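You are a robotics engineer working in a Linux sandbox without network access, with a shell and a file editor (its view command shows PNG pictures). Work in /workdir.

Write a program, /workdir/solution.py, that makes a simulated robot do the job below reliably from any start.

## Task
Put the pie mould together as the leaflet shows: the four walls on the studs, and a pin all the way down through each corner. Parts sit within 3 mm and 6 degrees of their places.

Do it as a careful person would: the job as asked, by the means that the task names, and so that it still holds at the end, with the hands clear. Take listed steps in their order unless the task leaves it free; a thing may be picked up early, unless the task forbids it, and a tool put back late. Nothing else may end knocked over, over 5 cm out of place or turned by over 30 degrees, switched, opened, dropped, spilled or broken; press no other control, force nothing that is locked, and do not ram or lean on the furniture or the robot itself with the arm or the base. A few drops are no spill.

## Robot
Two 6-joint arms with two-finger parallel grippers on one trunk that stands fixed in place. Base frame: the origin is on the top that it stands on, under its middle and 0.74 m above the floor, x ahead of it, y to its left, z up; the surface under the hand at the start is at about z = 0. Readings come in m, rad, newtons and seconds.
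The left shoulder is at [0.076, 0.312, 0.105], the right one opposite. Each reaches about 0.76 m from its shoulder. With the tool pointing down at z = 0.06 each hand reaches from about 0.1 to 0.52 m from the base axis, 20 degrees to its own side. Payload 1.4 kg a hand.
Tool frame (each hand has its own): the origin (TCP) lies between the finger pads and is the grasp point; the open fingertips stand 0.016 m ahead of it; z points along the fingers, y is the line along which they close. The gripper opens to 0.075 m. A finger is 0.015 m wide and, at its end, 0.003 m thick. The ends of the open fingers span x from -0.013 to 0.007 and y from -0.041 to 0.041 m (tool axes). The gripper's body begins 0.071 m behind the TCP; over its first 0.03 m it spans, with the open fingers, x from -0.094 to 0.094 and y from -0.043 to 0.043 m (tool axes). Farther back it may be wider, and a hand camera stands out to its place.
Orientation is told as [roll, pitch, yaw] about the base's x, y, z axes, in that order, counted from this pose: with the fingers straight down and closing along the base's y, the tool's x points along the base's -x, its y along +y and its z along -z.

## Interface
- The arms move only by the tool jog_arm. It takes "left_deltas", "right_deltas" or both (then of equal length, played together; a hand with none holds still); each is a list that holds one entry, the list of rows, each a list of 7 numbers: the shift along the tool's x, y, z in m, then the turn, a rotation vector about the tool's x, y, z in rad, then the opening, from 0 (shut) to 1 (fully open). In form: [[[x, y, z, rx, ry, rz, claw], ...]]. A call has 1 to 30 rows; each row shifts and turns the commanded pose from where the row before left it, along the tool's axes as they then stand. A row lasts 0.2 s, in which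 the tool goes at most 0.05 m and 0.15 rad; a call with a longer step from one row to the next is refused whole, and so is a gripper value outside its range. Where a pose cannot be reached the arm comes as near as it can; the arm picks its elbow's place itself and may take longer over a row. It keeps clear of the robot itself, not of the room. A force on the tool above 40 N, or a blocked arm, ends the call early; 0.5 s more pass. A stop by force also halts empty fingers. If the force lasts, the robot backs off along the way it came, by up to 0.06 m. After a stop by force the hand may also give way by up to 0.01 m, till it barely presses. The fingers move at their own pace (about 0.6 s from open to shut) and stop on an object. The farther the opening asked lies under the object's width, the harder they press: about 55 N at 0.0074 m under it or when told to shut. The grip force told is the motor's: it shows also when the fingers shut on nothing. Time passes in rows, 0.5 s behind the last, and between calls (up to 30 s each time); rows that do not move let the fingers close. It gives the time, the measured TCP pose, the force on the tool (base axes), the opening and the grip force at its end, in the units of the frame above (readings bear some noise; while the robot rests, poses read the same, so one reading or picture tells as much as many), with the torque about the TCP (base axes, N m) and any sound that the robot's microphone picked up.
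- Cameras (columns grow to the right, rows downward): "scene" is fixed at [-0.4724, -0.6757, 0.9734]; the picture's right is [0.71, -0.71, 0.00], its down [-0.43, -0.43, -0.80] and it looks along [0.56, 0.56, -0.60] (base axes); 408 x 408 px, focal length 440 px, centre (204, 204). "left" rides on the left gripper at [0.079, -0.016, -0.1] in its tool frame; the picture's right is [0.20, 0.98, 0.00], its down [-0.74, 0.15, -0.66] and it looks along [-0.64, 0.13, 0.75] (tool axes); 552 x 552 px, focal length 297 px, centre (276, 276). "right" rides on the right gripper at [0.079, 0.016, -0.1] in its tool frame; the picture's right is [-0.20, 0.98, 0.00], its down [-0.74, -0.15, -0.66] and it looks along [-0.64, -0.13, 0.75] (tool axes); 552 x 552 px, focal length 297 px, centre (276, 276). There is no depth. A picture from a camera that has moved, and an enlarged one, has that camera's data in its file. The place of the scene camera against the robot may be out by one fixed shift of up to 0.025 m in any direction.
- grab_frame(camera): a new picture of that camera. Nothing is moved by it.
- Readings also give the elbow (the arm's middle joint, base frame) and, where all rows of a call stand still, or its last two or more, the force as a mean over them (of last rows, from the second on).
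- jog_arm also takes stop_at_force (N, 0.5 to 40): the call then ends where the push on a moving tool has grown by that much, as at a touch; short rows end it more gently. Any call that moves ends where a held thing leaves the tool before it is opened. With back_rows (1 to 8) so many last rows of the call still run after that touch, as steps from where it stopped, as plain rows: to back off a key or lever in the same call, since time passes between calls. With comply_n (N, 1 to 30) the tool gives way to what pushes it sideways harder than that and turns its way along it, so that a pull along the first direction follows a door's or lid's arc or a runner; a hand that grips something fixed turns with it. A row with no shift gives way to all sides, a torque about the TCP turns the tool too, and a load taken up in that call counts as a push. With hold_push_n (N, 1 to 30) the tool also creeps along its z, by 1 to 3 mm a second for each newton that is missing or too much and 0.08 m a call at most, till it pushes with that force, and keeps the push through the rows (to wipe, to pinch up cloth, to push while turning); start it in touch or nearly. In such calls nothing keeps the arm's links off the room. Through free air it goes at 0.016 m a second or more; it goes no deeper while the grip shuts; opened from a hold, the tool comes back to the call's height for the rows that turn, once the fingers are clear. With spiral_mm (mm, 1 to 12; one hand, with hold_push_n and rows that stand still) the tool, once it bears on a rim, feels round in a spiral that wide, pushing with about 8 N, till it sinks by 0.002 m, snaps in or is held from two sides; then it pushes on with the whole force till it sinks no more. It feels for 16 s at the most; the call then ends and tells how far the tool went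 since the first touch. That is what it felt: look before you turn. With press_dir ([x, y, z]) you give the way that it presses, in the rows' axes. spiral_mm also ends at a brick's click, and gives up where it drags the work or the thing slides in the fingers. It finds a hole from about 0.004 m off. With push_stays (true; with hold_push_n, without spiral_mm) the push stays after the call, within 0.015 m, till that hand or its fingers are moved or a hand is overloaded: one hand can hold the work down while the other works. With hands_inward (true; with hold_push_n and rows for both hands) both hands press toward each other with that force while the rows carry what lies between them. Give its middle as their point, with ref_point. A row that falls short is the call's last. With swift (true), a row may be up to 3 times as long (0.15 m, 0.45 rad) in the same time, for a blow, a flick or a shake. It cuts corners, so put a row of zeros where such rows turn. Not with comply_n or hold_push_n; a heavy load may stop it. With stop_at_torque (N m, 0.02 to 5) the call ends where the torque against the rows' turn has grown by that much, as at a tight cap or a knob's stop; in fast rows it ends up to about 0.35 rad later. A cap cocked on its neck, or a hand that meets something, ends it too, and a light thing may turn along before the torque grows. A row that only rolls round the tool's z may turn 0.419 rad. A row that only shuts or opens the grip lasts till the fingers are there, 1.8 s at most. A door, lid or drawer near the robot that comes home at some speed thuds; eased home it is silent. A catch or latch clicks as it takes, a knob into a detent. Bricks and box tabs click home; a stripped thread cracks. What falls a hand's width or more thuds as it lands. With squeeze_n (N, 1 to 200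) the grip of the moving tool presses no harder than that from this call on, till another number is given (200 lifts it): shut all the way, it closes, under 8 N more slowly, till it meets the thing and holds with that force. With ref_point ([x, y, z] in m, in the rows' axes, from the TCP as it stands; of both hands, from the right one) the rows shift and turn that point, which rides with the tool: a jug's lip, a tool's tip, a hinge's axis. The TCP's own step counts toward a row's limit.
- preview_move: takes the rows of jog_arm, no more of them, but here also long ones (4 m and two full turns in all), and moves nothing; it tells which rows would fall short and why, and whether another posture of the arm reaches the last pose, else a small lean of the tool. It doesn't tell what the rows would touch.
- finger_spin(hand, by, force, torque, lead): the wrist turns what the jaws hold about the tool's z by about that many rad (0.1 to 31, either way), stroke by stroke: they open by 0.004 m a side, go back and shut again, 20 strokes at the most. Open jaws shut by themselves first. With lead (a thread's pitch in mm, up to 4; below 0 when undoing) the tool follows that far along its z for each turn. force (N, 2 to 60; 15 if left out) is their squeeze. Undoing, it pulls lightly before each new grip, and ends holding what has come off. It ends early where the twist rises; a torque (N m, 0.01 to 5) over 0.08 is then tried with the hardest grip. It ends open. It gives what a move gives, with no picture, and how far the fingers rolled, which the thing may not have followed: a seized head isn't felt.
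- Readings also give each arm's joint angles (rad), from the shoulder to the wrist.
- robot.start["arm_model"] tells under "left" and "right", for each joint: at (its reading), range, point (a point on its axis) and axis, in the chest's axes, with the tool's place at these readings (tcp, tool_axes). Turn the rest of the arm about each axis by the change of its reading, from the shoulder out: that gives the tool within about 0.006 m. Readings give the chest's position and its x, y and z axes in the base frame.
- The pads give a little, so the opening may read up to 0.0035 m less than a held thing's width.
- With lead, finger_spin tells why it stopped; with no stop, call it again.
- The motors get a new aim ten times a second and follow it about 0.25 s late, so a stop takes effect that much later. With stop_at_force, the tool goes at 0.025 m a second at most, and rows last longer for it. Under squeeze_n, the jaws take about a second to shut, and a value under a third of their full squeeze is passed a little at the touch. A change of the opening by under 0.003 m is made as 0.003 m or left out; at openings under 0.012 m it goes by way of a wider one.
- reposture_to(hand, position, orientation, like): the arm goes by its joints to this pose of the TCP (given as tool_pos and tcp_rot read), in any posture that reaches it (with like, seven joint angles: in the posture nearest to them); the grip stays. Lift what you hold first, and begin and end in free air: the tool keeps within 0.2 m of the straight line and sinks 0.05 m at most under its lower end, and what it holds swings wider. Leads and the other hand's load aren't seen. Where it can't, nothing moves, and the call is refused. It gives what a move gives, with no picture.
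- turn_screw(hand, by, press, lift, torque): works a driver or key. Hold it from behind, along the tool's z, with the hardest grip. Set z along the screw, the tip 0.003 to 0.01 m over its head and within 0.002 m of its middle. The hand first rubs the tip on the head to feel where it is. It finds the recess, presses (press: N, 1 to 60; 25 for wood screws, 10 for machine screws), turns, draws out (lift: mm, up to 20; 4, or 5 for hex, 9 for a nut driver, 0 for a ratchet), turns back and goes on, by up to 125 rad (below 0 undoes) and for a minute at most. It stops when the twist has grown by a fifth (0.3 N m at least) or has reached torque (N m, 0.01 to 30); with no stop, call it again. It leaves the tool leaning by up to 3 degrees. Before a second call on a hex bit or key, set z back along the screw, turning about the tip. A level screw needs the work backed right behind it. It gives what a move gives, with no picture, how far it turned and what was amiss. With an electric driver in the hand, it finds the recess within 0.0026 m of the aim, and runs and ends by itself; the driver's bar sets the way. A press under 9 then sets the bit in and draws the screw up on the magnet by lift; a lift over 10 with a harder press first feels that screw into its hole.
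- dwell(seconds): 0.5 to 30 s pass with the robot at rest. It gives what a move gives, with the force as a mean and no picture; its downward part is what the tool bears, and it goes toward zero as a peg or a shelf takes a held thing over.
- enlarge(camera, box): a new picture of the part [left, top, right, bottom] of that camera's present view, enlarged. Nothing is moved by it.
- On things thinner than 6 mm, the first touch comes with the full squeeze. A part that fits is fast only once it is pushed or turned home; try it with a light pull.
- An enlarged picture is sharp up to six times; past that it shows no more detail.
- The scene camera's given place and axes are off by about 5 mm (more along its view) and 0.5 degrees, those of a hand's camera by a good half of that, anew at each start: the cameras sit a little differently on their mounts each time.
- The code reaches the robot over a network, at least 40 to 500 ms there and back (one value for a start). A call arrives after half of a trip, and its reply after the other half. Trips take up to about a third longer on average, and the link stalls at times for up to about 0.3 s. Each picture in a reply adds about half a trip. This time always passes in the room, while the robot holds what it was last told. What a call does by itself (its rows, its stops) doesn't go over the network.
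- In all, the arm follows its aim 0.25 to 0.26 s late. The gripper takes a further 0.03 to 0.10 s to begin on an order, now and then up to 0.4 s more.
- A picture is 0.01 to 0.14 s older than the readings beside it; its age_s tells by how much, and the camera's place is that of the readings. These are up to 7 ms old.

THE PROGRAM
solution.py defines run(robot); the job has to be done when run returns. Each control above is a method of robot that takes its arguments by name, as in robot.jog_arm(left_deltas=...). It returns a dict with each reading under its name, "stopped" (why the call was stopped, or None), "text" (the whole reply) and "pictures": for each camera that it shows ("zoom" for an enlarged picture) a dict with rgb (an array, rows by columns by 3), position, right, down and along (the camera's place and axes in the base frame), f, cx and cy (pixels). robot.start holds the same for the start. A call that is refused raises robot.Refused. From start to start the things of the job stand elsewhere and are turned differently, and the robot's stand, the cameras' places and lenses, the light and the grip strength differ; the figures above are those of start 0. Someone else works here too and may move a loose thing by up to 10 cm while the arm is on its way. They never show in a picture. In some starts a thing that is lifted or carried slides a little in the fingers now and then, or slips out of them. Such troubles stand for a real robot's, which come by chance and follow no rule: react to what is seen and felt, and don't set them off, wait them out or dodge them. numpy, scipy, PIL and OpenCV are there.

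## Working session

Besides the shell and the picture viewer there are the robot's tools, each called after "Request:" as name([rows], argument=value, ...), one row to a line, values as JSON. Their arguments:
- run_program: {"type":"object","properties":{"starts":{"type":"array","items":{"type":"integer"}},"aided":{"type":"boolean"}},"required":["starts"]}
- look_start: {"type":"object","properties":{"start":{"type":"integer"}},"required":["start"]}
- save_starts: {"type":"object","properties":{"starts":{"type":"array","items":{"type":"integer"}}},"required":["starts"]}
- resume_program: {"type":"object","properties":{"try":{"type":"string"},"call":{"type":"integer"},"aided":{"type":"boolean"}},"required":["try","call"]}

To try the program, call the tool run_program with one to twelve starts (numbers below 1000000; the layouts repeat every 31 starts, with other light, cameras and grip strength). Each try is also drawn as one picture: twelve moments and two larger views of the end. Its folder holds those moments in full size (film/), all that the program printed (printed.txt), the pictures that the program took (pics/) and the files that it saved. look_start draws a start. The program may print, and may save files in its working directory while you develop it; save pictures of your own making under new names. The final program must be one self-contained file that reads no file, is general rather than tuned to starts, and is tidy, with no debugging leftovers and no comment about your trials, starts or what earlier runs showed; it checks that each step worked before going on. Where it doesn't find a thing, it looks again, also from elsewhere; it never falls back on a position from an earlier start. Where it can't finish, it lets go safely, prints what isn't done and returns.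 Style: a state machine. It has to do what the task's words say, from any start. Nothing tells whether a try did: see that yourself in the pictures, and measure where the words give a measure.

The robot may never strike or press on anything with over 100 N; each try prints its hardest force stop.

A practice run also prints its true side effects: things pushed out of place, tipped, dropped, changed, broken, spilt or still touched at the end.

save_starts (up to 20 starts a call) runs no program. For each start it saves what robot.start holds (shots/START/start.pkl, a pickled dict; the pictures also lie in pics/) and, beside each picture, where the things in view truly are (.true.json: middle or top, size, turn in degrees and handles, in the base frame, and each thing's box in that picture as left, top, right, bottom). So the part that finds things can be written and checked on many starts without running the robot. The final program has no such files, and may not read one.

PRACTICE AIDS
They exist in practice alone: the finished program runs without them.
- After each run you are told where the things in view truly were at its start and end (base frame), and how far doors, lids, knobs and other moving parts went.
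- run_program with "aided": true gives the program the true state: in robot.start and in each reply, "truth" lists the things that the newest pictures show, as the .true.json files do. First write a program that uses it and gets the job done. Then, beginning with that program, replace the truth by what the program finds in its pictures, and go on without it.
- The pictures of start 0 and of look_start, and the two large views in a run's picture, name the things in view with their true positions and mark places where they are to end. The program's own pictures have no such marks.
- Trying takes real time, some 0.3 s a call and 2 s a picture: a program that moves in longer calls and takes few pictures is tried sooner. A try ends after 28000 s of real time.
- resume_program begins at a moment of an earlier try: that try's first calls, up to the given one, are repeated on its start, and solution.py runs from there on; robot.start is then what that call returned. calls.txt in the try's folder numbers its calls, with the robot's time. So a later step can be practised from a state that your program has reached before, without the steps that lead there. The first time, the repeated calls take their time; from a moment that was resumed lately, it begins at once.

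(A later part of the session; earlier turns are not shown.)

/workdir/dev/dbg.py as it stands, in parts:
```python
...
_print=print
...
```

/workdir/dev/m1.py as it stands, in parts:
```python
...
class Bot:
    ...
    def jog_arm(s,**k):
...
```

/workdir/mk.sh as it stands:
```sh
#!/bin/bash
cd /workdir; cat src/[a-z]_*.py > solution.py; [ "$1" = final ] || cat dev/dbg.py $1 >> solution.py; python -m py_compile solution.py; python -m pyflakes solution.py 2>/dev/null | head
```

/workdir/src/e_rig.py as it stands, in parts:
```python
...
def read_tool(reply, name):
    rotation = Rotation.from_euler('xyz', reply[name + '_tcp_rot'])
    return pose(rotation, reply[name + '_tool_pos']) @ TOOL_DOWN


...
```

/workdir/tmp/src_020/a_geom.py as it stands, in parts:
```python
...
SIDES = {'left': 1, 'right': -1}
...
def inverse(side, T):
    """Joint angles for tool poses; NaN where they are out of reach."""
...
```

```bash
cd /workdir; grep -n -B42 -A8 -m1 "PRINT Setback" runs/023_start92/log.txt | cut -c1-165; tail -40 runs/023_start92/calls.txt | cut -c1-260 | head -16
```

```text
95- 172.7    v33 l x1.0 long4 q0.79 n81 d[3.1 1.4 -3.2 -0.1 -3.3 -0.2] hold[0.3 0.8 0.4 0.0 -2.9 0.1]
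96- 172.7 SET_ASIDE long4 left slot 1 cost 14.5 grip[40.0 0.4 52.2 0.0 180.0 0.0] 0.034
97- 172.7    route l 2 [-1.15 -0.03  1.84  1.21 -0.08  1.73]
98- 195.4    glide l miss [-5.8  2.7 -4.2] 1.9deg F [-0. -1. -0.]
99- 196.6    glide l miss [-2.1  0.3 -2.1] 0.6deg F [ 1.  0. -0.]
100- 197.9    glide l miss [ 0.  -0.2 -0.9] 0.2deg F [ 1. -3.  1.]
101- 197.9    route r 1 [ 0.3  -0.49  2.16  1.13 -0.82 -0.06]
102- 202.2    v34 r x2.5 floor0 q0.77 n60 d[-2.3 -0.1 0.4 -0.1 0.5 -0.1] 
103- 202.2    v34 r x2.5 long4 q0.63 n250 d[0.3 -2.2 0.1 -0.1 2.4 0.8] hold[-1.8 1.0 1.3 -0.0 -0.4 -0.4]
104- 202.2    v35 l x1.0 floor0 q0.61 n317 d[1.6 -0.7 0.5 0.4 -0.0 0.2] 
105- 202.2    v35 l x1.0 long4 q0.78 n93 d[-0.1 0.1 -0.3 -0.2 -0.0 -0.1] hold[-1.0 0.9 1.3 -0.1 -0.1 -0.4]
106- 204.6    glide l miss [ 0.6 -0.6  0.8] 0.5deg F [-0.  1. -0.]
107- 205.8    glide l miss [1.  0.1 0.2] 0.4deg F [-1.  3.  0.]
108- 207.0    glide l miss [0.4 0.  0.1] 0.2deg F [-1. -1. -0.]
109- 209.2    glide l miss [-0.8  1.6 -0.2] 0.4deg F [-1.  1.  0.]
110- 211.5    glide l miss [0.6 0.3 0.5] 0.1deg F [-1.  2. -1.]
111- 211.5    berth long4 None 18.8 131.7 -2.4 0.0 0.1 -143.8
112- 212.7    grip l 0.023 -> 0.0228 0.1
113- 214.9    glide l miss [ 3.2 -1.6  3.5] 1.3deg F [-2.  3. -2.]
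114- 214.9 FETCH long4 left slot 1 cost 0.5 grip[4.1 0.4 52.5 178.5 0.0 -23.5] 0.034
115- 214.9    route r 1 [-0.8  -0.5   1.85  1.45 -0.   -0.  ]
116- 219.1    route l 1 [-0.77  0.07  1.75  1.    0.3   1.02]
117- 222.7    v36 l x1.0 long4 q0.58 n185 d[-1.4 0.7 -3.7 0.5 -0.0 -0.4] 
118- 222.7   grasp left long4 grip[4.1 0.4 52.5 178.5 0.0 -23.5] 0.034 up
119- 222.7    route l 1 [-0.88  0.02  1.85  1.03 -0.27 -1.12]
120- 228.6    v37 l x1.0 long4 q0.80 n196 d[1.1 0.5 0.7 -0.5 0.3 -0.3] 
121- 230.5    glide l miss [-0.7  1.   1.2] 0.4deg F [-0.  0.  0.]
122- 232.7    glide l miss [ 0.   1.3 -0.2] 0.1deg F [-1.  0.  1.]
123- 233.9    glide l miss [0.8 0.3 0.9] 0.2deg F [ 1. -2. -0.]
124- 235.2    grip l 0 -> 0.0027 52.2
125- 237.4    glide l miss [-1.1  1.2 -3.7] 1.0deg F [ 1. -3. -1.]
126- 237.4    v38 l x1.0 long4 q0.78 n148 d[0.8 0.8 -0.1 0.1 0.1 0.2] hold[0.9 -0.6 0.1 0.1 -0.2 -0.1]
127- 237.4 LINE_UP long4 left slot 1 cost 0.5 grip[4.1 0.4 52.5 178.5 0.0 -23.5] 0.034
128- 237.4    route l 2 [-1.32  0.54  1.08  1.25 -0.24 -0.93]
129- 241.8    v39 l x1.0 floor0 q0.66 n168 d[0.6 -2.0 3.9 -0.6 -0.3 0.1] 
130- 241.8    v39 l x1.0 long4 q0.72 n145 d[0.1 0.2 0.3 0.0 -0.1 0.1] hold[0.9 -0.6 0.1 0.1 -0.2 -0.2]
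131- 244.2    glide l miss [ 0.5  3.3 -5.6] 1.4deg F [ 0.  0. -3.]
132- 245.4    glide l miss [ 0.   0.6 -2.7] 0.4deg F [-1.  5. -3.]
133- 246.8    glide l miss [-0.2  0.9 -1.6] 0.3deg F [-0. -1. -2.]
134- 248.1    glide l miss [-0.3  0.4  1.1] 0.2deg F [-1.  5. -4.]
135- 249.3    glide l miss [-0.1  0.1  0.7] 0.1deg F [-0.  0. -2.]
136- 249.3    route r 3 [ 2.41 -0.38  2.48  1.44  0.75 -0.73]
137: 263.3 PRINT Setback in line_up: right hand out of reach, approached as far as the arm can.
138- 263.3 RECOVER
139- 264.1 PRINT Setback in recover: left hand out of reach, approached as far as the arm can.
140- 264.1 RECOVER
141- 265.0 PRINT Setback in recover: left hand out of reach, approached as far as the arm can.
142- 265.0 RECOVER
143- 265.9 PRINT Setback in recover: left hand out of reach, approached as far as the arm can.
144- 265.9 RECOVER
145- 266.7 PRINT Setback in recover: left hand out of reach, approached as far as the arm can.
108 233.9 s jog_arm
109 235.2 s jog_arm
110 237.4 s jog_arm
111 237.5 s grab_frame
112 241.8 s jog_arm
113 241.9 s grab_frame
114 244.2 s jog_arm
115 245.4 s jog_arm
116 246.8 s jog_arm
117 248.1 s jog_arm
118 249.3 s jog_arm
119 263.3 s jog_arm
120 264.1 s jog_arm
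121 265.0 s jog_arm
122 265.9 s jog_arm
123 266.7 s jog_arm
```

View /workdir/runs/023_start92/film.png

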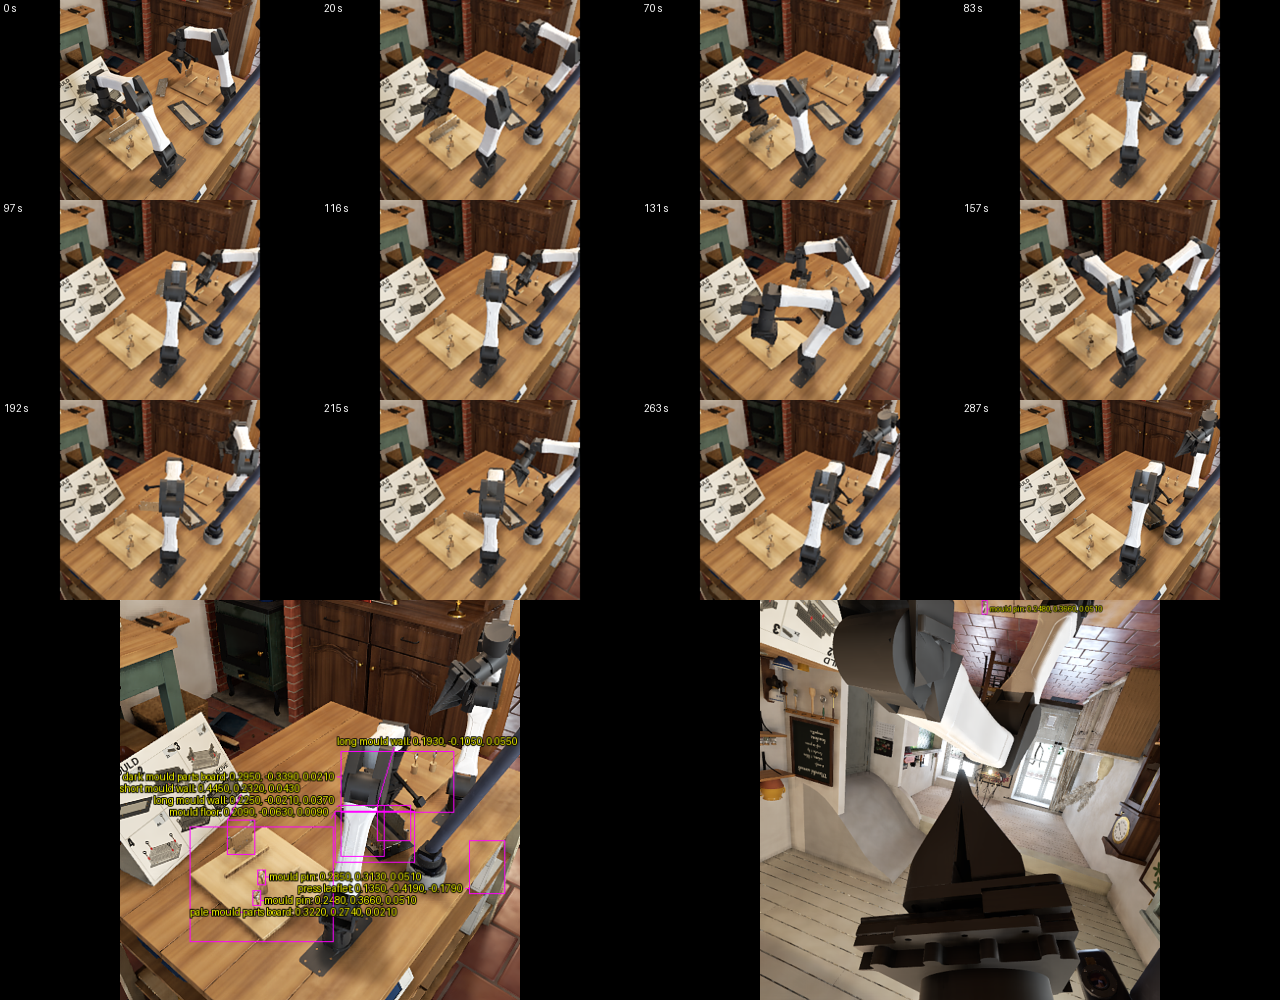

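```bash
cd /workdir; cat > tmp/probe.py <<'EOF'

def run(robot):
    s=robot.start;_print(s['text'][:1500])
    for h in SIDES:_print(h,inverse(SIDES[h],read_tool(s,h)).round(2),s[h+'_joint angles'])
    rows=[[[0,0,-.01,0,0,0,0]]*3]
    for h in SIDES:
        r=robot.preview_move(**{h+'_deltas':rows});_print('PREVIEW',h,r['text'][:700])
    r=robot.jog_arm(left_deltas=rows);_print('JOG',[k for k in r if 'left' not in k and 'right' not in k or 'reach' in k],r['text'][:1200])
EOF
./mk.sh tmp/probe.py
```

```text
(no output)
```

Request:
resume_program(try="023_start92", call=119)

```text
start 92: the program ran to its end; ended at 264 s after 3 calls; force stops 0; side effects: mould side1 is still touched; picture: runs/024_start92/film.png
truly, at the start (base frame, m): mould floor middle [0.209, -0.063, 0.009], turned -21.0 degrees; long mould wall middle [0.372, 0.27, 0.043], turned -94.0 degrees; short mould wall middle [0.445, 0.232, 0.043], turned 91.0 degrees; mould pin middle [0.285, 0.313, 0.051], turned -94.0 degrees; mould pin middle [0.248, 0.366, 0.051], turned -94.0 degrees; long mould wall middle [0.488, -0.182, 0.004], turned 122.0 degrees; short mould wall middle [0.426, -0.406, 0.043], turned 95.0 degrees; pale mould parts board middle [0.322, 0.274, 0.021], turned -94.0 degrees; dark mould parts board middle [0.295, -0.339, 0.021], turned -91.0 degrees; mould leaflet middle [0.65, 0.281, 0.133], turned -81.0 degrees
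truly, at the end (base frame, m): mould floor middle [0.209, -0.063, 0.009], turned -21.0 degrees; long mould wall middle [0.225, -0.021, 0.037], turned 159.0 degrees; short mould wall middle [0.445, 0.232, 0.043], turned 91.0 degrees; mould pin middle [0.285, 0.313, 0.051], turned -94.0 degrees; mould pin middle [0.248, 0.366, 0.051], turned -94.0 degrees; long mould wall middle [0.193, -0.105, 0.055], turned -21.0 degrees; dark mould parts board middle [0.295, -0.339, 0.021], turned -91.0 degrees; pale mould parts board middle [0.322, 0.274, 0.021], turned -94.0 degrees; press leaflet middle [0.135, -0.419, -0.179], turned 180.0 degrees
time_s: 263.3
left_tool_pos: [0.1739, -0.1282, 0.0889]
left_tcp_rot: [-0.091, -0.351, -0.338]
left_contact_force: [-0.7, 0.1, -1.9]
left_torque: [-0.05, 0.02, 0.03]
left_grip_width: 0.0027
left_gripper_force: 52.2
left_joint angles: [1.321, 0.513, 0.0, 1.314, 1.038, 1.808, 0.934]
left_elbow: [0.0968, 0.1551, 0.3351]
right_tool_pos: [0.1288, -0.1286, 0.3839]
right_tcp_rot: [-0.766, -0.904, 2.072]
right_contact_force: [2.7, -0.2, 0.9]
right_torque: [-0.01, -0.04, 0.07]
right_grip_width: 0.0
right_gripper_force: 39.6
right_joint angles: [1.576, -0.66, 0.0, 1.459, 1.265, 1.918, -0.319]
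right_elbow: [0.0608, -0.4421, 0.314]
right hand out of reach, approached as far as the arm can: row 24 (row 24: the arm would meet the other arm; short by 0.012 m and 0.07 rad)
right joints allow a turn about the tool's z of: [2.967, -2.094]
chest position: [0.0001, -0.0, 0.105]
chest axes: [[1.0, 0.0, 0.0], [0.0, 1.0, 0.0], [0.0, 0.0, 1.0]]
left [-1.32  0.51  1.32  1.04 -0.24 -0.93] [1.321, 0.513, 0.0, 1.314, 1.038, 1.808, 0.934]
right [ 1.57 -0.66  1.46  1.26  0.34 -0.32] [1.576, -0.66, 0.0, 1.459, 1.265, 1.918, -0.319]
PREVIEW left left hand would fall short: row 1, 2, 3 (row 1: the arm would meet the other arm; short by 0.01 m and 0.0 rad; no clear posture reaches the last pose from here; it does with the tool turned by [-0.227, 0.087, -0.087] rad about the base axes)
PREVIEW right every row is in reach
JOG ['stopped', 'text', 'time_s', 'left hand out of reach, approached as far as the arm can', 'chest position', 'chest axes', 'pictures'] time_s: 264.3
left_tool_pos: [0.1739, -0.1282, 0.0889]
left_tcp_rot: [-0.091, -0.351, -0.338]
left_contact_force: [0.6, 0.2, -2.2]
left_torque: [0.0, -0.01, 0.0]
left_grip_width: 0.0027
left_gripper_force: 51.9
left_joint angles: [1.321, 0.513, 0.0, 1.314, 1.038, 1.808, 0.934]
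left_elbow: [0.0968, 0.1551, 0.3351]
left hand out of reach, approached as far as the arm can: row 1 (row 1: the arm would meet the other arm; short by 0.01 m and 0.0 rad)
right_tool_pos: [0.1279, -0.1286, 0.3837]
right_tcp_rot: [-0.754, -0.913, 2.058]
right_contact_force: [2.9, -0.5, 0.5]
right_torque: [-0.01, 0.01, 0.07]
right_grip_width: 0.0
right_gripper_force: 39.8
right_joint angles: [1.576, -0.66, 0.0, 1.459, 1.265, 1.918, -0.305]
right_elbow: [0.0608, -0.4421, 0.314]
left joints allow a turn about the tool's z of: [0.0, -1.047]
chest position: [0.0001, -0.0, 0.105]
chest axes: [[1.0, 0.0, 0.0], [0.0, 1.0, 0.0], [0.0, 0.0, 1.0]]
```

```bash
cd /workdir; cat mk.sh; wc -l src/*.py; cat src/e_rig.py
```

```text
#!/bin/bash
cd /workdir; cat src/[a-z]_*.py > solution.py; [ "$1" = final ] || cat dev/dbg.py $1 >> solution.py; python -m py_compile solution.py; python -m pyflakes solution.py 2>/dev/null | head
   191 src/a_geom.py
   209 src/b_shapes.py
   273 src/c_vision.py
   142 src/d_filter.py
   179 src/e_rig.py
   316 src/f_scene.py
   416 src/g_plan.py
   425 src/h_job.py
  2151 total


# ------------------------------------------------------------------ driving the robot

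JOINT_STICTION = np.array([2.5, 4.0, 7.0, 5.0, 2.0, 2.5]) * 1e-3
JOINT_LEEWAY = np.array([0.005, 0.3, 0.18, 0.005, 0.005, 0.005])


class Setback(Exception):
    """A step didn't go as planned."""


class NoWay(Setback):
    """No way was found, and nothing has moved."""


class Cramped(Setback):
    """An arm stopped short to keep clear of the robot itself."""


def between(A, B, share):
    step = to_twist(inv(A) @ B)
    return A @ from_twist(step * share)


def size_of(T):
    """How far and by what angle a motion goes."""
    twist = to_twist(T)
    return norm(twist[:3]), norm(twist[3:])


def read_tool(reply, name):
    rotation = Rotation.from_euler('xyz', reply[name + '_tcp_rot'])
    return pose(rotation, reply[name + '_tool_pos']) @ TOOL_DOWN


def read_camera(picture):
    axes = np.transpose([picture['right'], picture['down'], picture['along']])
    return pose(Rotation.from_matrix(axes), picture['position'])


class Rig:
    """Turns joint paths into rows, and keeps the arms' readings up to date."""

    def __init__(self, robot, belief):
        self.robot, self.arms = robot, []
        # An arm's aim is what it was told, less the trim that makes up for its sag.
        self.told, self.aim, self.claw, self.width, self.skew = {}, {}, {}, {}, {}
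        for name, side in SIDES.items():
            tool = read_tool(robot.start, name)
            arm = Arm(belief, name, inverse(side, tool))
            self.arms.append(arm)
            self.told[arm], self.aim[arm], self.claw[arm], self.width[arm] = tool, tool, 1.0, FULL_OPENING
            # A camera's given place is off from the tool's readings by a fixed shift and turn.
            given, meant = read_camera(robot.start['pictures'][name]), tool @ MOUNTS[name]
            self.skew[arm] = meant[:3, :3] @ given[:3, :3].T, meant[:3, 3] - given[:3, 3]

    def other(self, arm):
        return self.arms[1 - self.arms.index(arm)]

    def state(self):
        return [(arm.q, arm.opening) for arm in self.arms]

    def restore(self, state):
        for arm, (q, opening) in zip(self.arms, state):
            arm.moved_to(q)
            arm.opening = opening

    def aimed(self, arm):
        return inverse(arm.side, self.aim[arm])

    def drop_trim(self, arm):
        self.aim[arm] = self.told[arm]

    def _rows(self, arm, postures, pace):
        """Tool poses, one for each row, that pass through the postures."""
        poses, q = [], self.aimed(arm)
        for goal in postures:
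            for count in range(1, 500):
                stretch = forward(arm.side, np.linspace(q, goal, count + 1))
                sizes = np.array([size_of(step) for step in inv(stretch[:-1]) @ stretch[1:]])
                if (sizes < np.multiply(pace, (0.048, 0.145))).all():
                    break
            poses, q = poses + list(stretch[1:]), goal
        return poses

    def play(self, paths, pace=1.0, **options):
        """Move arms together through lists of postures."""
        poses = {arm: self._rows(arm, path, pace) for arm, path in paths.items()}
        length = max(map(len, poses.values()))
        for first in range(0, length, 30):
            deltas = {}
            for arm, own in poses.items():
                rows = []
                for i in range(first, min(first + 30, length)):
                    target = own[min(i, len(own) - 1)]
                    step = to_twist(inv(self.aim[arm]) @ target)
                    rows.append([*step.tolist(), self.claw[arm]])
                    self.aim[arm], self.told[arm] = target, self.told[arm] @ from_twist(step)
                deltas[arm.name + '_deltas'] = [rows]
            reply = self.robot.jog_arm(**deltas, **options)
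            self._take_in(reply)
            trouble = reply['stopped'] or next((key for key in reply if 'reach' in key), None)
            if trouble:
                for arm in paths:
                    self.aim[arm] = self.told[arm] = read_tool(reply, arm.name)
                raise (Cramped if 'reach' in trouble or 'body' in trouble else Setback)(trouble)

    def _take_in(self, reply):
        for arm in self.arms:
            arm.moved_to(inverse(arm.side, read_tool(reply, arm.name)))
            self.width[arm] = reply[arm.name + '_grip_width']
            arm.opening = max(self.width[arm], 0 if arm.load is None else 3 * MM)

    def line(self, arm, T, step=0.01):
        """Postures along the straight way from the aim to the true tool pose T."""
        start = arm.pose_at(self.aimed(arm))
        far, angle = size_of(inv(start) @ T)
        count = int(max(far / step, angle / (6 * step))) + 1
        postures = arm.solve(np.array([between(start, T, (i + 1) / count) for i in range(count)]))
        if joint_room(postures, JOINT_LEEWAY).min() < 0:
            raise Setback(f'the {arm.name} arm cannot reach that far')
        return postures

    def glide(self, arm, T, step=0.01, **options):
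        """Go straight to T, leading each joint by what its friction would leave it behind."""
        postures = self.line(arm, T, step)
        lead = JOINT_STICTION * np.tanh((postures[-1] - arm.q) / 0.003)
        self.play({arm: [*(postures + lead), postures[-1] + lead, postures[-1]]}, **options)

    def rock(self, arm, pivot, rise):
        """Raise the tool while it wobbles about a point."""
        phase, pivot = np.linspace(0, 4 * np.pi, 13), shift(*pivot)
        wobble = turn(X, 2 * DEG * np.cos(phase)) @ turn(Y, 2 * DEG * np.sin(phase))
        postures = arm.solve(shift(z=rise * phase / phase[-1]) @ pivot @ wobble @ inv(pivot) @ arm.pose)
        self.play({arm: np.clip(postures[np.isfinite(postures).all(1)], JOINT_LOW + 0.02, JOINT_HIGH - 0.02)})

    def miss(self, arm, T, points):
        """How far points that ride with the tool are from where they would be with it at T."""
        return apply(arm.pose, points) - apply(T, points)

    def settle(self, arm, T, points, tolerance):
        """Glide to T again and again, trimming the aim, until the readings agree."""
        miss = self.miss(arm, T, points)
        for attempt in range(4):
            if norm(miss * (1, 1, 0.6)).max() < tolerance:
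                break
            self.glide(arm, T)
            before, miss = miss, self.miss(arm, T, points)
            if attempt and min(before[:, Z].mean(), miss[:, Z].mean()) > 5 * MM:
                raise Setback(f'the {arm.name} hand does not get down')
            share = np.interp(norm(miss.mean(0)), (3 * MM, 9 * MM), (0.35, 0.7))
            self.aim[arm] = between(self.aim[arm], forward(arm.side, arm.q), share)

    def set_opening(self, arm, opening):
        """The fingers go there with the arm's next move."""
        self.claw[arm] = float(np.clip(opening / FULL_OPENING, 0, 1))
        arm.opening = max(arm.opening, min(opening, FULL_OPENING))

    def grip(self, arm, opening, **options):
        self.set_opening(arm, opening)
        self.play({arm: [self.aimed(arm)] * 2}, **options)

    def holds(self, arm):
        return self.claw[arm] == 0 and self.width[arm] > 1.2 * MM

    def lens(self, arm):
        picture = self.robot.start['pictures'][arm.name]
        return Lens(arm.camera.pose, picture['f'], (picture['cx'], picture['cy']), len(picture['rgb']))

    def picture(self, arm, box=None):
        if box is None:
            picture = self.robot.grab_frame(camera=arm.name)['pictures'][arm.name]
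        else:
            picture = self.robot.enlarge(camera=arm.name, box=box)['pictures']['zoom']
        camera, (skew, offset) = read_camera(picture), self.skew[arm]
        camera[:3, :3], camera[:3, 3] = skew @ camera[:3, :3], camera[:3, 3] + offset
        arm.moved_to(inverse(arm.side, camera @ inv(MOUNTS[arm.name])))
        return picture
```

```bash
cd /workdir; cat src/g_plan.py
```

```text
# ------------------------------------------------------------------ ways to hold the parts

@dataclass(eq=False)
class Grip:
    """The tool's pose in a part's frame. Only an upright grip can put the part in its place."""
    pose: np.ndarray
    opening: float
    cost: float
    upright: bool = False
    grounded: bool = False  # the fingertips go down until they touch what the part lies on
    width: float = 3 * MM

    @property
    def doubt(self):
        """How far a part may be off in this grip; flat pads leave it free in their plane only."""
        loose = spread((2.5, 1.5, 4), (7, 4, 3)) if self.grounded else spread((2.5, 0.7, 2.5), (0.6, 3, 0.6))
        return transfer(loose, self.pose)

    def flat(self, T):
        """The part's pose in the tool's frame that is nearest to T and lies flat on the pads."""
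        return from_twist(to_twist(T @ self.pose) * (1, 0, 1, 0, 1, 0)) @ inv(self.pose)


def tool_on(point, fingers, closing, lean):
    """A tool pose in a part's frame (mm), leaning by so many degrees in the plane of its pads."""
    axes = np.transpose([np.cross(closing, fingers), closing, fingers])
    return pose(Rotation.from_matrix(axes), np.multiply(point, MM)) @ turn(Y, lean * DEG)


def wall_grips(shape, places):
    """By the rim from above; for a lying wall, by the flange or from foot to rim."""
    grips, tip = [], shift(z=-16 * MM)
    for x, way in product(places, (-1, 1)):
        for lean, depth, opening in product((15, 0, -15, -30, -45), (26, 19), (0.034, 0.018)):
            T = tool_on((x, 0.4, WALL_TOP - depth * np.cos(lean * DEG)), (0, 0, -1), (0, way, 0), lean)
            cost = abs(x) / 60 + abs(lean) / 45 + (26 - depth) / 20 + (0.034 - opening) * 50
            grips.append(Grip(T @ tip, opening, cost, upright=True))
        for lean, opening in product((0, -20, 15), (0.024, 0.014)):
            T = tool_on((x, 4.5, 1.5), (0, -1, 0), (0, 0, way), lean)
            grips.append(Grip(T @ tip, opening, abs(x) / 60 + abs(lean) / 30 + (0.024 - opening) * 60))
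        for side, roll, depth, lean in product((-1, 1), (0, 5, 10), (0, 3, 6), (0, -20)):
            T = tool_on((x, 0.8 + side * depth, WALL_TOP), (0, side, 0), (0, 0, way), lean)
            rim = shift(x * MM, 0, WALL_TOP * MM)
            T = rim @ turn(X, side * roll * DEG) @ shift(z=-WALL_TOP * MM / 2) @ inv(rim) @ T
            cost = 0.6 + abs(x) / 60 + abs(lean) / 30 + (6 - depth) / 6 + abs(roll - 5 * (side + 1)) / 20
            grips.append(Grip(T @ tip, FULL_OPENING, cost, grounded=True, width=WALL_TOP * MM))
    return [grip for grip in grips if knuckle_room(shape, grip) > 3.5 * MM]


def knuckle_room(shape, grip):
    balls = carry(grip.pose, np.vstack([finger_balls(grip.opening), finger_balls(grip.width)]))
    return (shape.distance(balls[:, :3], [2, 3, 5, 6]) - balls[:, 3]).min()


def pin_grips():
    """By the ring from above; for a lying pin, by the shaft."""
    grips = []
    for way, lean in product((-1, 1), (15, 0, -15, -30, -45)):
        T = tool_on((0, 0, abs(lean) / 20), (0, 0, -1), (0, way, 0), lean) @ shift(2.5 * MM, 0, -8.5 * MM)
        grips.append(Grip(T, 0.026, abs(lean) / 45 + 0.5 * (lean > 0), upright=True))
    for way, side, lean, depth in product((-1, 1), (-1, 1), (0, -20), (-1, 1)):
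        T = tool_on((0, side * depth, -27), (0, side, 0), (way, 0, 0), lean) @ shift(z=-16 * MM)
        grips.append(Grip(T, 0.03, abs(lean) / 30 + (1 - depth) / 4, grounded=True))
    return grips


GRIPS = {LONG_WALL: wall_grips(LONG_WALL, (-40, -20, 0, 20, 40)),
         SHORT_WALL: wall_grips(SHORT_WALL, (-14, -7, 0, 7, 14)), PIN: pin_grips()}


# ------------------------------------------------------------------ planning

REST = np.array([0.8, -0.5, 1.85, 1.45, 0, 0])
POLE_RADIUS, LINK_MARGIN, ROUTE_MARGIN = 0.055, 0.012, 0.025
STAND_OFF, RELEASE = 0.05, 0.02
SIDESTEP = 0.006  # a short wall comes down so far outside its place, to clear the long walls' ends
DETOUR, SPUN = 10.0, 5.0  # costs of a new grip on the way, and of a ring that isn't as in the leaflet
LIFT = {LONG_WALL: 0.055, SHORT_WALL: 0.055, PIN: 0.065}
# Heights over its place at which a part arrives, and from which it goes straight down.
HOVER = {LONG_WALL: 0.07, SHORT_WALL: 0.08, PIN: 0.085}
APPROACH = {LONG_WALL: 0.034, SHORT_WALL: 0.052, PIN: 0.078}


def mirrored(arm, q):
    return q * (arm.side, 1, 1, 1, arm.side, arm.side)


def is_spun(shape, place):
    return shape is PIN and abs(np.sin(heading(place))) > 0.1


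def backed(T, *shares):
    """The tool drawn back along its fingers by shares of the stand-off, along a new first axis."""
    return np.array([T @ shift(z=-share * STAND_OFF) for share in shares])


def tipped(arm, tools):
    """Tool poses, tipped outward by up to 12 degrees where elbow or wrist would be near their limits."""
    x, y, z = np.moveaxis(tools[..., :3, 3], -1, 0)
    hinges = shift(x, y, z) @ turn(Z, np.arctan2(y - arm.side * SHOULDER[Y], x - SHOULDER[X]))
    for _ in range(4):
        q = arm.solve(tools)
        easy = (q[..., 2] > JOINT_LOW[2] + 0.15) & (q[..., 3] < JOINT_HIGH[3] - 0.04)
        tools = hinges @ turn(Y, np.where(easy, 0, -3 * DEG)) @ inv(hinges) @ tools
    return tools


def pick_way(arm, shape, tools, upright=False):
    """The tool at the grip, near it, at its stand-off and lifted; a standing wall can tip along."""
    way = np.array([*backed(tools, 0, 0.64, 1), shift(z=LIFT[shape]) @ tools])
    if shape in WALLS:
        way = tipped(arm, way)
        way[0] = np.where(np.array(upright)[..., None, None], way[0], tools)
    return way


def ball_gaps(balls, others):
    """For each of the balls, the distance to the nearest of the others."""
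    low, high = (others[:, :3] - others[:, 3:]).min(0), (others[:, :3] + others[:, 3:]).max(0)
    gaps = norm(balls[..., :3] - np.clip(balls[..., :3], low, high)) - balls[..., 3]
    near = gaps < 0.05
    gaps[near] = (cdist(balls[near][:, :3], others[:, :3]) - others[:, 3]).min(1) - balls[near][:, 3]
    return gaps


def body_gaps(balls, bodies):
    """For each set of balls, its distances to the table and to each of the bodies."""
    gaps = [balls[..., Z]]
    for body in bodies:
        own = apply(inv(body.pose), balls[..., :3].reshape(-1, 3)).reshape(balls[..., :3].shape)
        gaps.append(norm(own - np.clip(own, *body.shape.extent)))
        near = gaps[-1] - balls[..., 3] < 0.04
        gaps[-1][near] = body.shape.distance(own[near])
    return np.stack([(gap - balls[..., 3]).min(-1) for gap in gaps], -1)


def strain(postures):
    """Cost of going through postures (first axis) near the joints' limits."""
    room = np.maximum(joint_room(postures).min(0), 0)
    return np.where(room > 0.005, 1.5 * np.exp(-room / 0.1) + 6 * np.exp(-room / 0.012), np.inf)


def squeeze(gap, least):
    """Cost of passing so near to something."""
    return np.where(gap > least, 2 * np.exp(-np.maximum(gap - least, 0) / 0.004), np.inf)


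@dataclass
class Step:
    """Which arm takes which part, by which grip, to which slot."""
    cost: float
    part: Body
    slot: int
    arm: Arm
    grip: Grip
    setbacks: int = 0


class Planner:
    """Chooses grips, places and viewpoints, and finds free ways between postures."""

    def __init__(self, scene):
        self.scene, self.rig, self.rng = scene, scene.rig, scene.rng
        self.daring = 0.0  # by how much the fingers' margins are cut where nothing else will do
        self.caution = 0.0  # how much more room the robot has shown that it wants around itself
        self.dislike = {grip: 0.0 for grips in GRIPS.values() for grip in grips}

    def discourage(self, shape, failed):
        """Make a grip that has failed dearer, and those like it."""
        for grip in GRIPS[shape]:
            far, angle = size_of(inv(failed.pose) @ grip.pose)
            self.dislike[grip] += 0.7 * np.exp(-far / 0.02 - angle / 0.3)

    def own_gaps(self, arm, postures, hand):
        """For each posture, how far the hand is from its own upper arm and foot."""
        balls = arm_balls(arm.side, postures, hand)
        upper, hand = balls[:, None, :len(UPPER_ARM)], balls[:, LINK_BALLS:]
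        foot = norm(hand[..., :3] - (SHOULDER[X], SHOULDER[Y] * arm.side, FOOT_HEIGHT)) - FOOT_RADIUS
        upper = (norm(hand[:, :, None, :3] - upper[..., :3]) - upper[..., 3]).min(2)
        return (np.minimum(foot, upper) - hand[..., 3]).min(1, initial=1) - self.caution

    def each_gap(self, arm, postures, hand, bodies, others=None):
        """For each posture, how far arm and hand are from each body, the robot and other balls."""
        balls = arm.balls(postures, hand)
        balls[:, :LINK_BALLS, 3] += LINK_MARGIN
        balls = balls[:, len(UPPER_ARM):]
        robot = norm(balls[..., :2]) - balls[..., 3] - POLE_RADIUS
        if others is not None:
            robot = np.minimum(robot, ball_gaps(balls, others))
        return np.c_[body_gaps(balls, bodies), robot.min(1), self.own_gaps(arm, postures, hand[::2])]

    def gaps(self, arm, postures, *obstacles):
        return self.each_gap(arm, postures, *obstacles).min(1)

    def volume(self, arm, postures=None):
        """Balls that fill an arm, as it stands or in any of the postures."""
        balls = arm.balls(arm.q[None] if postures is None else postures, arm.hand())
        balls[:, :LINK_BALLS, 3] += LINK_MARGIN
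        return balls.reshape(-1, 4)

    def route(self, arm, goal):
        """Postures that lead to the goal through free air."""
        start, hand, others = self.rig.aimed(arm), arm.hand(), self.volume(self.rig.other(arm))
        bodies, ends = self.scene.besides(arm.load), np.array([start, goal])
        tools, end_gaps = forward(arm.side, ends), self.each_gap(arm, ends, hand, bodies, others)
        nodes = np.vstack([
            *inverse(arm.side, np.array([shift(z=0.04) @ tools, shift(z=0.09) @ tools, tools @ shift(z=-0.06)])),
            ends - (0, 0.3, 0, 0, 0, 0), ends - (0, 0, 0.3, 0.3, 0, 0),
            np.where((1, 0, 0, 0, 1, 1), ends, REST), mirrored(arm, REST),
            np.linspace(start, goal, 50) + self.rng.normal((0, -0.2, -0.1, 0, 0, 0), 0.35, (50, 6))])
        nodes = nodes[joint_room(nodes) > 0.03]
        nodes = np.vstack([ends, nodes[self.gaps(arm, nodes, hand, bodies, others) > ROUTE_MARGIN]])
        lengths = cdist(*[nodes * (3, 3, 2.5, 1.5, 1.5, 0.8)] * 2)

        @lru_cache(None)
        def boldness(i, j):
            """0 if the stretch keeps its full margin, 1 if it keeps a small one, else 2."""
            postures = np.linspace(nodes[i], nodes[j], int(lengths[i, j] / 0.08) + 3)
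            away = norm(forward(arm.side, postures)[:, None, :3, 3] - tools[:, :3, 3])[..., None]
            gaps = self.each_gap(arm, postures, hand, bodies, others)
            full = np.minimum(ROUTE_MARGIN, (np.minimum(end_gaps, 0.8 * end_gaps) - MM + 0.2 * away).min(1))
            small = np.minimum(ROUTE_MARGIN / 2, (end_gaps - 4 * MM + 0.05 * away).min(1))
            return 0 if (gaps > full).all() else 1 if (gaps > small).all() else 2

        paths = [(0, *stops, 1) for count in range(3) for stops in permutations(range(2, len(nodes)), count)]
        paths.sort(key=lambda path: lengths[path[:-1], path[1:]].sum())
        for allowed, path in product((0, 1), paths):
            if all(boldness(i, j) <= allowed for i, j in zip(path, path[1:])):
                return nodes[list(path[1:])]
        raise NoWay(f'the {arm.name} arm has no free way')

    def _passage(self, arm, tools, openings, least, bodies):
        """Cost of each of several ways, each given by tool poses along the first axis."""
        postures, other = arm.solve(tools), self.rig.other(arm)
        costs, parked = strain(postures), self.volume(other, mirrored(other, REST)[None])
        for opening in set(openings[costs < np.inf]):
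            these = np.flatnonzero((costs < np.inf) & (openings == opening))
            hand, some = hand_balls(arm.side, opening), postures[:, these].reshape(-1, 6)
            gaps = self.gaps(arm, some, hand, bodies, parked).reshape(len(tools), -1).min(0)
            own = self.own_gaps(arm, some, hand).reshape(len(tools), -1).min(0)
            costs[these] += squeeze(gaps + self.daring, least[these]) * np.where(least[these] > 0, 1, 0.2)
            costs[these] += 8 * np.exp(-own / 0.009)
        return costs

    def pick_costs(self, arm, part, at):
        """For each of the part's grips, the cost of picking it up from this pose."""
        grips = GRIPS[part.shape]
        tools = at @ np.array([grip.pose for grip in grips])
        ways = pick_way(arm, part.shape, tools, [grip.upright for grip in grips])
        least = np.array([-1.5 * MM if grip.grounded else 1.5 * MM for grip in grips])
        openings = np.array([grip.opening for grip in grips])
        costs = self._passage(arm, ways, openings, least, self.scene.besides(part))
        # The hand's camera stands to one side of the fingers, and should see a wall's flange.
        blind = [grip.upright and part.shape in WALLS and grip.pose[Y, Y] * arm.side > 0 for grip in grips]
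        costs += np.array([grip.cost + self.dislike[grip] for grip in grips]) + 0.2 * np.array(blind)
        costs += 10 * norm((ways[0] - tools)[:, :3, Z])
        return np.where(tools[:, Z, Z] < -0.5, costs, np.inf)

    def put_costs(self, arm, part, holds, places, opening=RELEASE, least=2 * MM):
        """Costs of putting a part at places, with the tool at holds in its frame (broadcast)."""
        aside = places @ shift(y=SIDESTEP * (part.shape is SHORT_WALL)) @ holds
        ways = np.array([*backed(places @ holds, 0, 1), shift(z=APPROACH[part.shape]) @ aside,
                         tipped(arm, shift(z=HOVER[part.shape]) @ aside)])
        size, ways = ways.shape[1:-2], ways.reshape(4, -1, 4, 4)
        each = np.ones(ways.shape[1])
        return self._passage(arm, ways, opening * each, least * each, self.scene.besides(part)).reshape(size)

    def slot_costs(self, arm, part, slot, holds):
        """The least cost for each of the holds, and the part's pose in the floor's frame for it."""
        places = SLOTS[part.shape][slot] @ (SPINS if part.shape is PIN else SPINS[:1])
        costs = self.put_costs(arm, part, holds[:, None], self.scene.floor.pose @ places)
        costs += np.array([SPUN * is_spun(part.shape, place) for place in places])
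        return costs.min(1), places[costs.argmin(1)]

    def grip_costs(self, arm, part, slot):
        """For each of the part's grips, the cost of putting it into the slot."""
        grips = GRIPS[part.shape]
        upright = np.array([grip.upright for grip in grips])
        costs = np.full(len(grips), np.inf)
        costs[upright] = self.slot_costs(arm, part, slot, np.array([grip.pose for grip in grips])[upright])[0]
        return costs

    def steps(self, parts, slots):
        """For each part and slot the possible steps, cheapest first; some need a new grip on the way."""
        grips, steps = GRIPS[parts[0].shape], {pair: [] for pair in product(parts, slots)}
        detours = np.array([DETOUR if grip.upright else DETOUR + 3 for grip in grips])
        for arm in self.rig.arms:
            puts = {slot: np.minimum(self.grip_costs(arm, parts[0], slot), detours) for slot in slots}
            picks = {part: self.pick_costs(arm, part, part.pose) for part in parts}
            for (part, slot), own in steps.items():
                own += [Step(cost, part, slot, arm, grip)
                        for cost, grip in zip(picks[part] + puts[slot], grips) if cost < np.inf]
                own.sort(key=lambda step: step.cost)
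        return steps

    def next_step(self, parts, slots):
        """Share the slots out among the parts, and begin with the easiest."""
        for self.daring in (0, 2 * MM, 5 * MM):
            steps = self.steps(parts, slots)
            table = np.array([[min([99] + [step.cost for step in steps[part, slot]]) for slot in slots]
                              for part in parts])
            i, j = min(zip(*linear_sum_assignment(table)), key=lambda pair: table[pair])
            for step in steps[parts[i], slots[j]][:8]:
                if step.grip.upright or self.meeting(step, step.grip.pose):
                    return step
        raise Setback(f'no hand can get at the {NAMES[parts[0].shape]}')

    def meeting(self, step, hold):
        """A posture in which the step's arm can pass the part on, and the other hand's grip for it."""
        giver, taker, part = step.arm, self.rig.other(step.arm), step.part
        bodies, giving = self.scene.besides(part), hand_balls(giver.side, step.grip.width)
        leaving = carry(backed(hold, 0, 0.4), hand_balls(giver.side, step.grip.width + 0.012))
        leaving = np.vstack([carry(hold, giving), *leaving])
        laden = np.vstack([giving, carry(inv(hold), part.shape.balls)])
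        postures = self.rng.uniform(JOINT_LOW, JOINT_HIGH, (60000, 6))
        places = giver.pose_at(postures) @ inv(hold)
        places = places[(abs(places[:, :3, 3] - (0.34, 0, 0.2)) < (0.14, 0.22, 0.1)).all(1)]
        places = places[strain(giver.solve(backed(places @ hold, 0, 1))) < np.inf]
        own = giver.solve(backed(places @ hold, 0, 1))
        clear = np.min([self.gaps(giver, postures, laden, bodies) for postures in own], 0) > 0.03
        places, own = places[clear], own[:, clear]
        effort, options = strain(own) + 5 * places[:, Z, 3], []
        for grip, put in zip(GRIPS[part.shape], self.grip_costs(taker, part, step.slot)):
            if grip.upright:
                way = backed(grip.pose, 0, 0.4, 1)
                taking = [carry(way, hand_balls(taker.side, gap)) for gap in (grip.opening, grip.width)]
                cost = grip.cost + self.dislike[grip] + min(put, DETOUR)
                cost += squeeze(ball_gaps(np.array(taking), leaving).min(), 4 * MM)
                if cost < np.inf:
                    costs = cost + effort + strain(taker.solve(places @ way[:, None]))
                    options += [(costs[i], i, grip) for i in np.argsort(costs)[:20] if costs[i] < np.inf]
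        failures = np.zeros(len(places))
        for _, i, grip in sorted(options, key=lambda option: option[0]):
            if failures[i] < 4:
                theirs, taking = taker.solve(backed(places[i] @ grip.pose, 0, 1)), hand_balls(taker.side, grip.opening)
                gaps = [self.gaps(giver, own[:, i], laden, [], taker.balls(theirs[0], taking)[:LINK_BALLS]),
                        self.gaps(taker, theirs, taking, bodies, giver.balls(own[0, i], giving)[:LINK_BALLS])]
                if np.min(gaps) > 0.03:
                    return own[0, i], grip
                failures[i] += 1
        return None

    def landing(self, arm):
        """Where the held part comes to rest if the hand goes straight down."""
        drops = shift(z=-np.arange(0, 0.5, 2 * MM))
        gaps = body_gaps(carry(drops @ arm.pose, arm.hand()), self.scene.besides(arm.load)).min(1)
        return drops[np.argmax(gaps < 0)] @ arm.load.pose

    def free_posts(self, step):
        """Poses in which the held pin could stand in a post."""
        pins = [pin.pose[:3, 3] for pin in self.scene.every(PIN) if pin is not step.part]
        posts = [T for board in self.scene.every(*STANDS) for T in board.pose @ STANDS[board.shape]]
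        posts = [T for T in posts if all(norm(T[:3, 3] - pin) > 0.02 for pin in pins)]
        return np.reshape([T @ SPINS for T in posts], (-1, 4, 4))

    def free_spots(self, step):
        """Poses in which the held part could rest on the table or a board."""
        part, hold = step.part, inv(step.part.local)
        rests = [resting(part.shape, tilt) for tilt in (0, *TILTS[part.shape], -TILTS[PIN][0])]
        rest = min(rests, key=lambda T: (T @ hold)[Z, Z])
        x, y, angle = self.rng.uniform((0.17, -0.42, 0), (0.5, 0.42, 2 * np.pi), (3000, 3)).T
        places = shift(x, y) @ turn(Z, angle) @ rest
        for board in self.scene.every(*STANDS):
            on = (abs(apply(inv(board.pose) @ places, part.shape.corners)[..., :2]) < 0.12).all((1, 2))
            places[on, Z, 3] += board.pose[Z, 3] + BOARD_TOP * MM
        places = places[strain(step.arm.solve(places @ hold)[None]) < 0.5]
        nudges = [inv(rest) @ shift(0.012 * i, 0.012 * j, 5 * MM) @ rest for i, j in QUADRANTS]
        around = np.insert(np.vstack([apply(T, part.shape.points[::12]) for T in nudges]), 3, 0, 1)
        return places[body_gaps(carry(places, around), self.scene.besides(part)).min(1) > 2 * MM][:60]

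    def spare_place(self, step):
        """Where to put the held part down, if possible so that a new grip can take it to its slot."""
        part = step.part
        puts = {arm: self.grip_costs(arm, part, step.slot) for arm in self.rig.arms}
        for offer in [self.free_posts] * (part.shape is PIN) + [self.free_spots]:
            places = offer(step)
            margins = (step.grip.opening, -8 * MM) if step.grip.grounded else ()
            costs = self.put_costs(step.arm, part, inv(part.local), places, *margins)
            for i in np.flatnonzero(costs < 1.5):
                anew = min((self.pick_costs(arm, part, places[i]) + puts[arm]).min() for arm in puts)
                costs[i] += min(anew, 2 * DETOUR) - 3 * DETOUR
            if (costs < np.inf).any():
                return places[costs.argmin()]
        raise Setback(f'there is no room to put the {NAMES[part.shape]} down')

    def viewpoints(self, arm, bodies, points, keep_off=None, shun=()):
        """The postures from which the arm's camera best tells where the bodies are around the points."""
        other = self.rig.other(arm)
        samples = self.rng.uniform((0, 105, 0, 10, 0.17, -1), (360, 170, 360, 28, 0.42, 1), (16000, 6))
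        around, down, roll, up, far, askance = samples.T
        cameras = (shift(*points.mean(0)) @ turn(Z, around * DEG) @ turn(Y, down * DEG) @ shift(z=-far)
                   @ turn(Z, roll * DEG) @ turn(Y, 28 * askance ** 3 * DEG) @ turn(X, -up * DEG))
        postures = arm.solve(cameras @ inv(arm.camera.local))
        usable = joint_room(postures) > 0.04
        for place in shun:
            usable &= norm(cameras[:, :3, 3] - place) > 0.12
        postures = postures[usable]
        travel = norm((postures - arm.q) * (1, 1, 1, 0.7, 0.7, 0.4))
        order, free = np.argsort(travel + askance[usable] ** 4 + self.rng.uniform(0, 2, len(travel))), []
        obstacles = self.scene.besides(arm.load), self.volume(other, keep_off)
        while len(order) and len(free) < 25:
            some, order = order[:250], order[250:]
            free += list(some[self.gaps(arm, postures[some], arm.hand(), *obstacles) > 0.035])
        known = [np.linalg.inv(spread(4, 4)) + 0.3 * told * (other.load is not None)
                 for told in self.scene.foresee(other, other.q, bodies)]
        levers = [np.concatenate([np.tile(np.eye(3), (len(points), 1, 1)),
                                  np.cross(apply(inv(body.pose), points)[:, None], np.eye(3))], 2) for body in bodies]

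        def doubt(i):
            told = self.scene.foresee(arm, postures[i], bodies)
            variances = [np.einsum('nij,jk,nik', J, np.linalg.inv(a + b), J) for J, a, b in zip(levers, known, told)]
            return np.sqrt(variances).sum() * (1 + 0.08 * travel[i] + 2 * max(-0.5 - postures[i, 1], 0))

        return postures[sorted(free[:45], key=doubt)[:6]]
```

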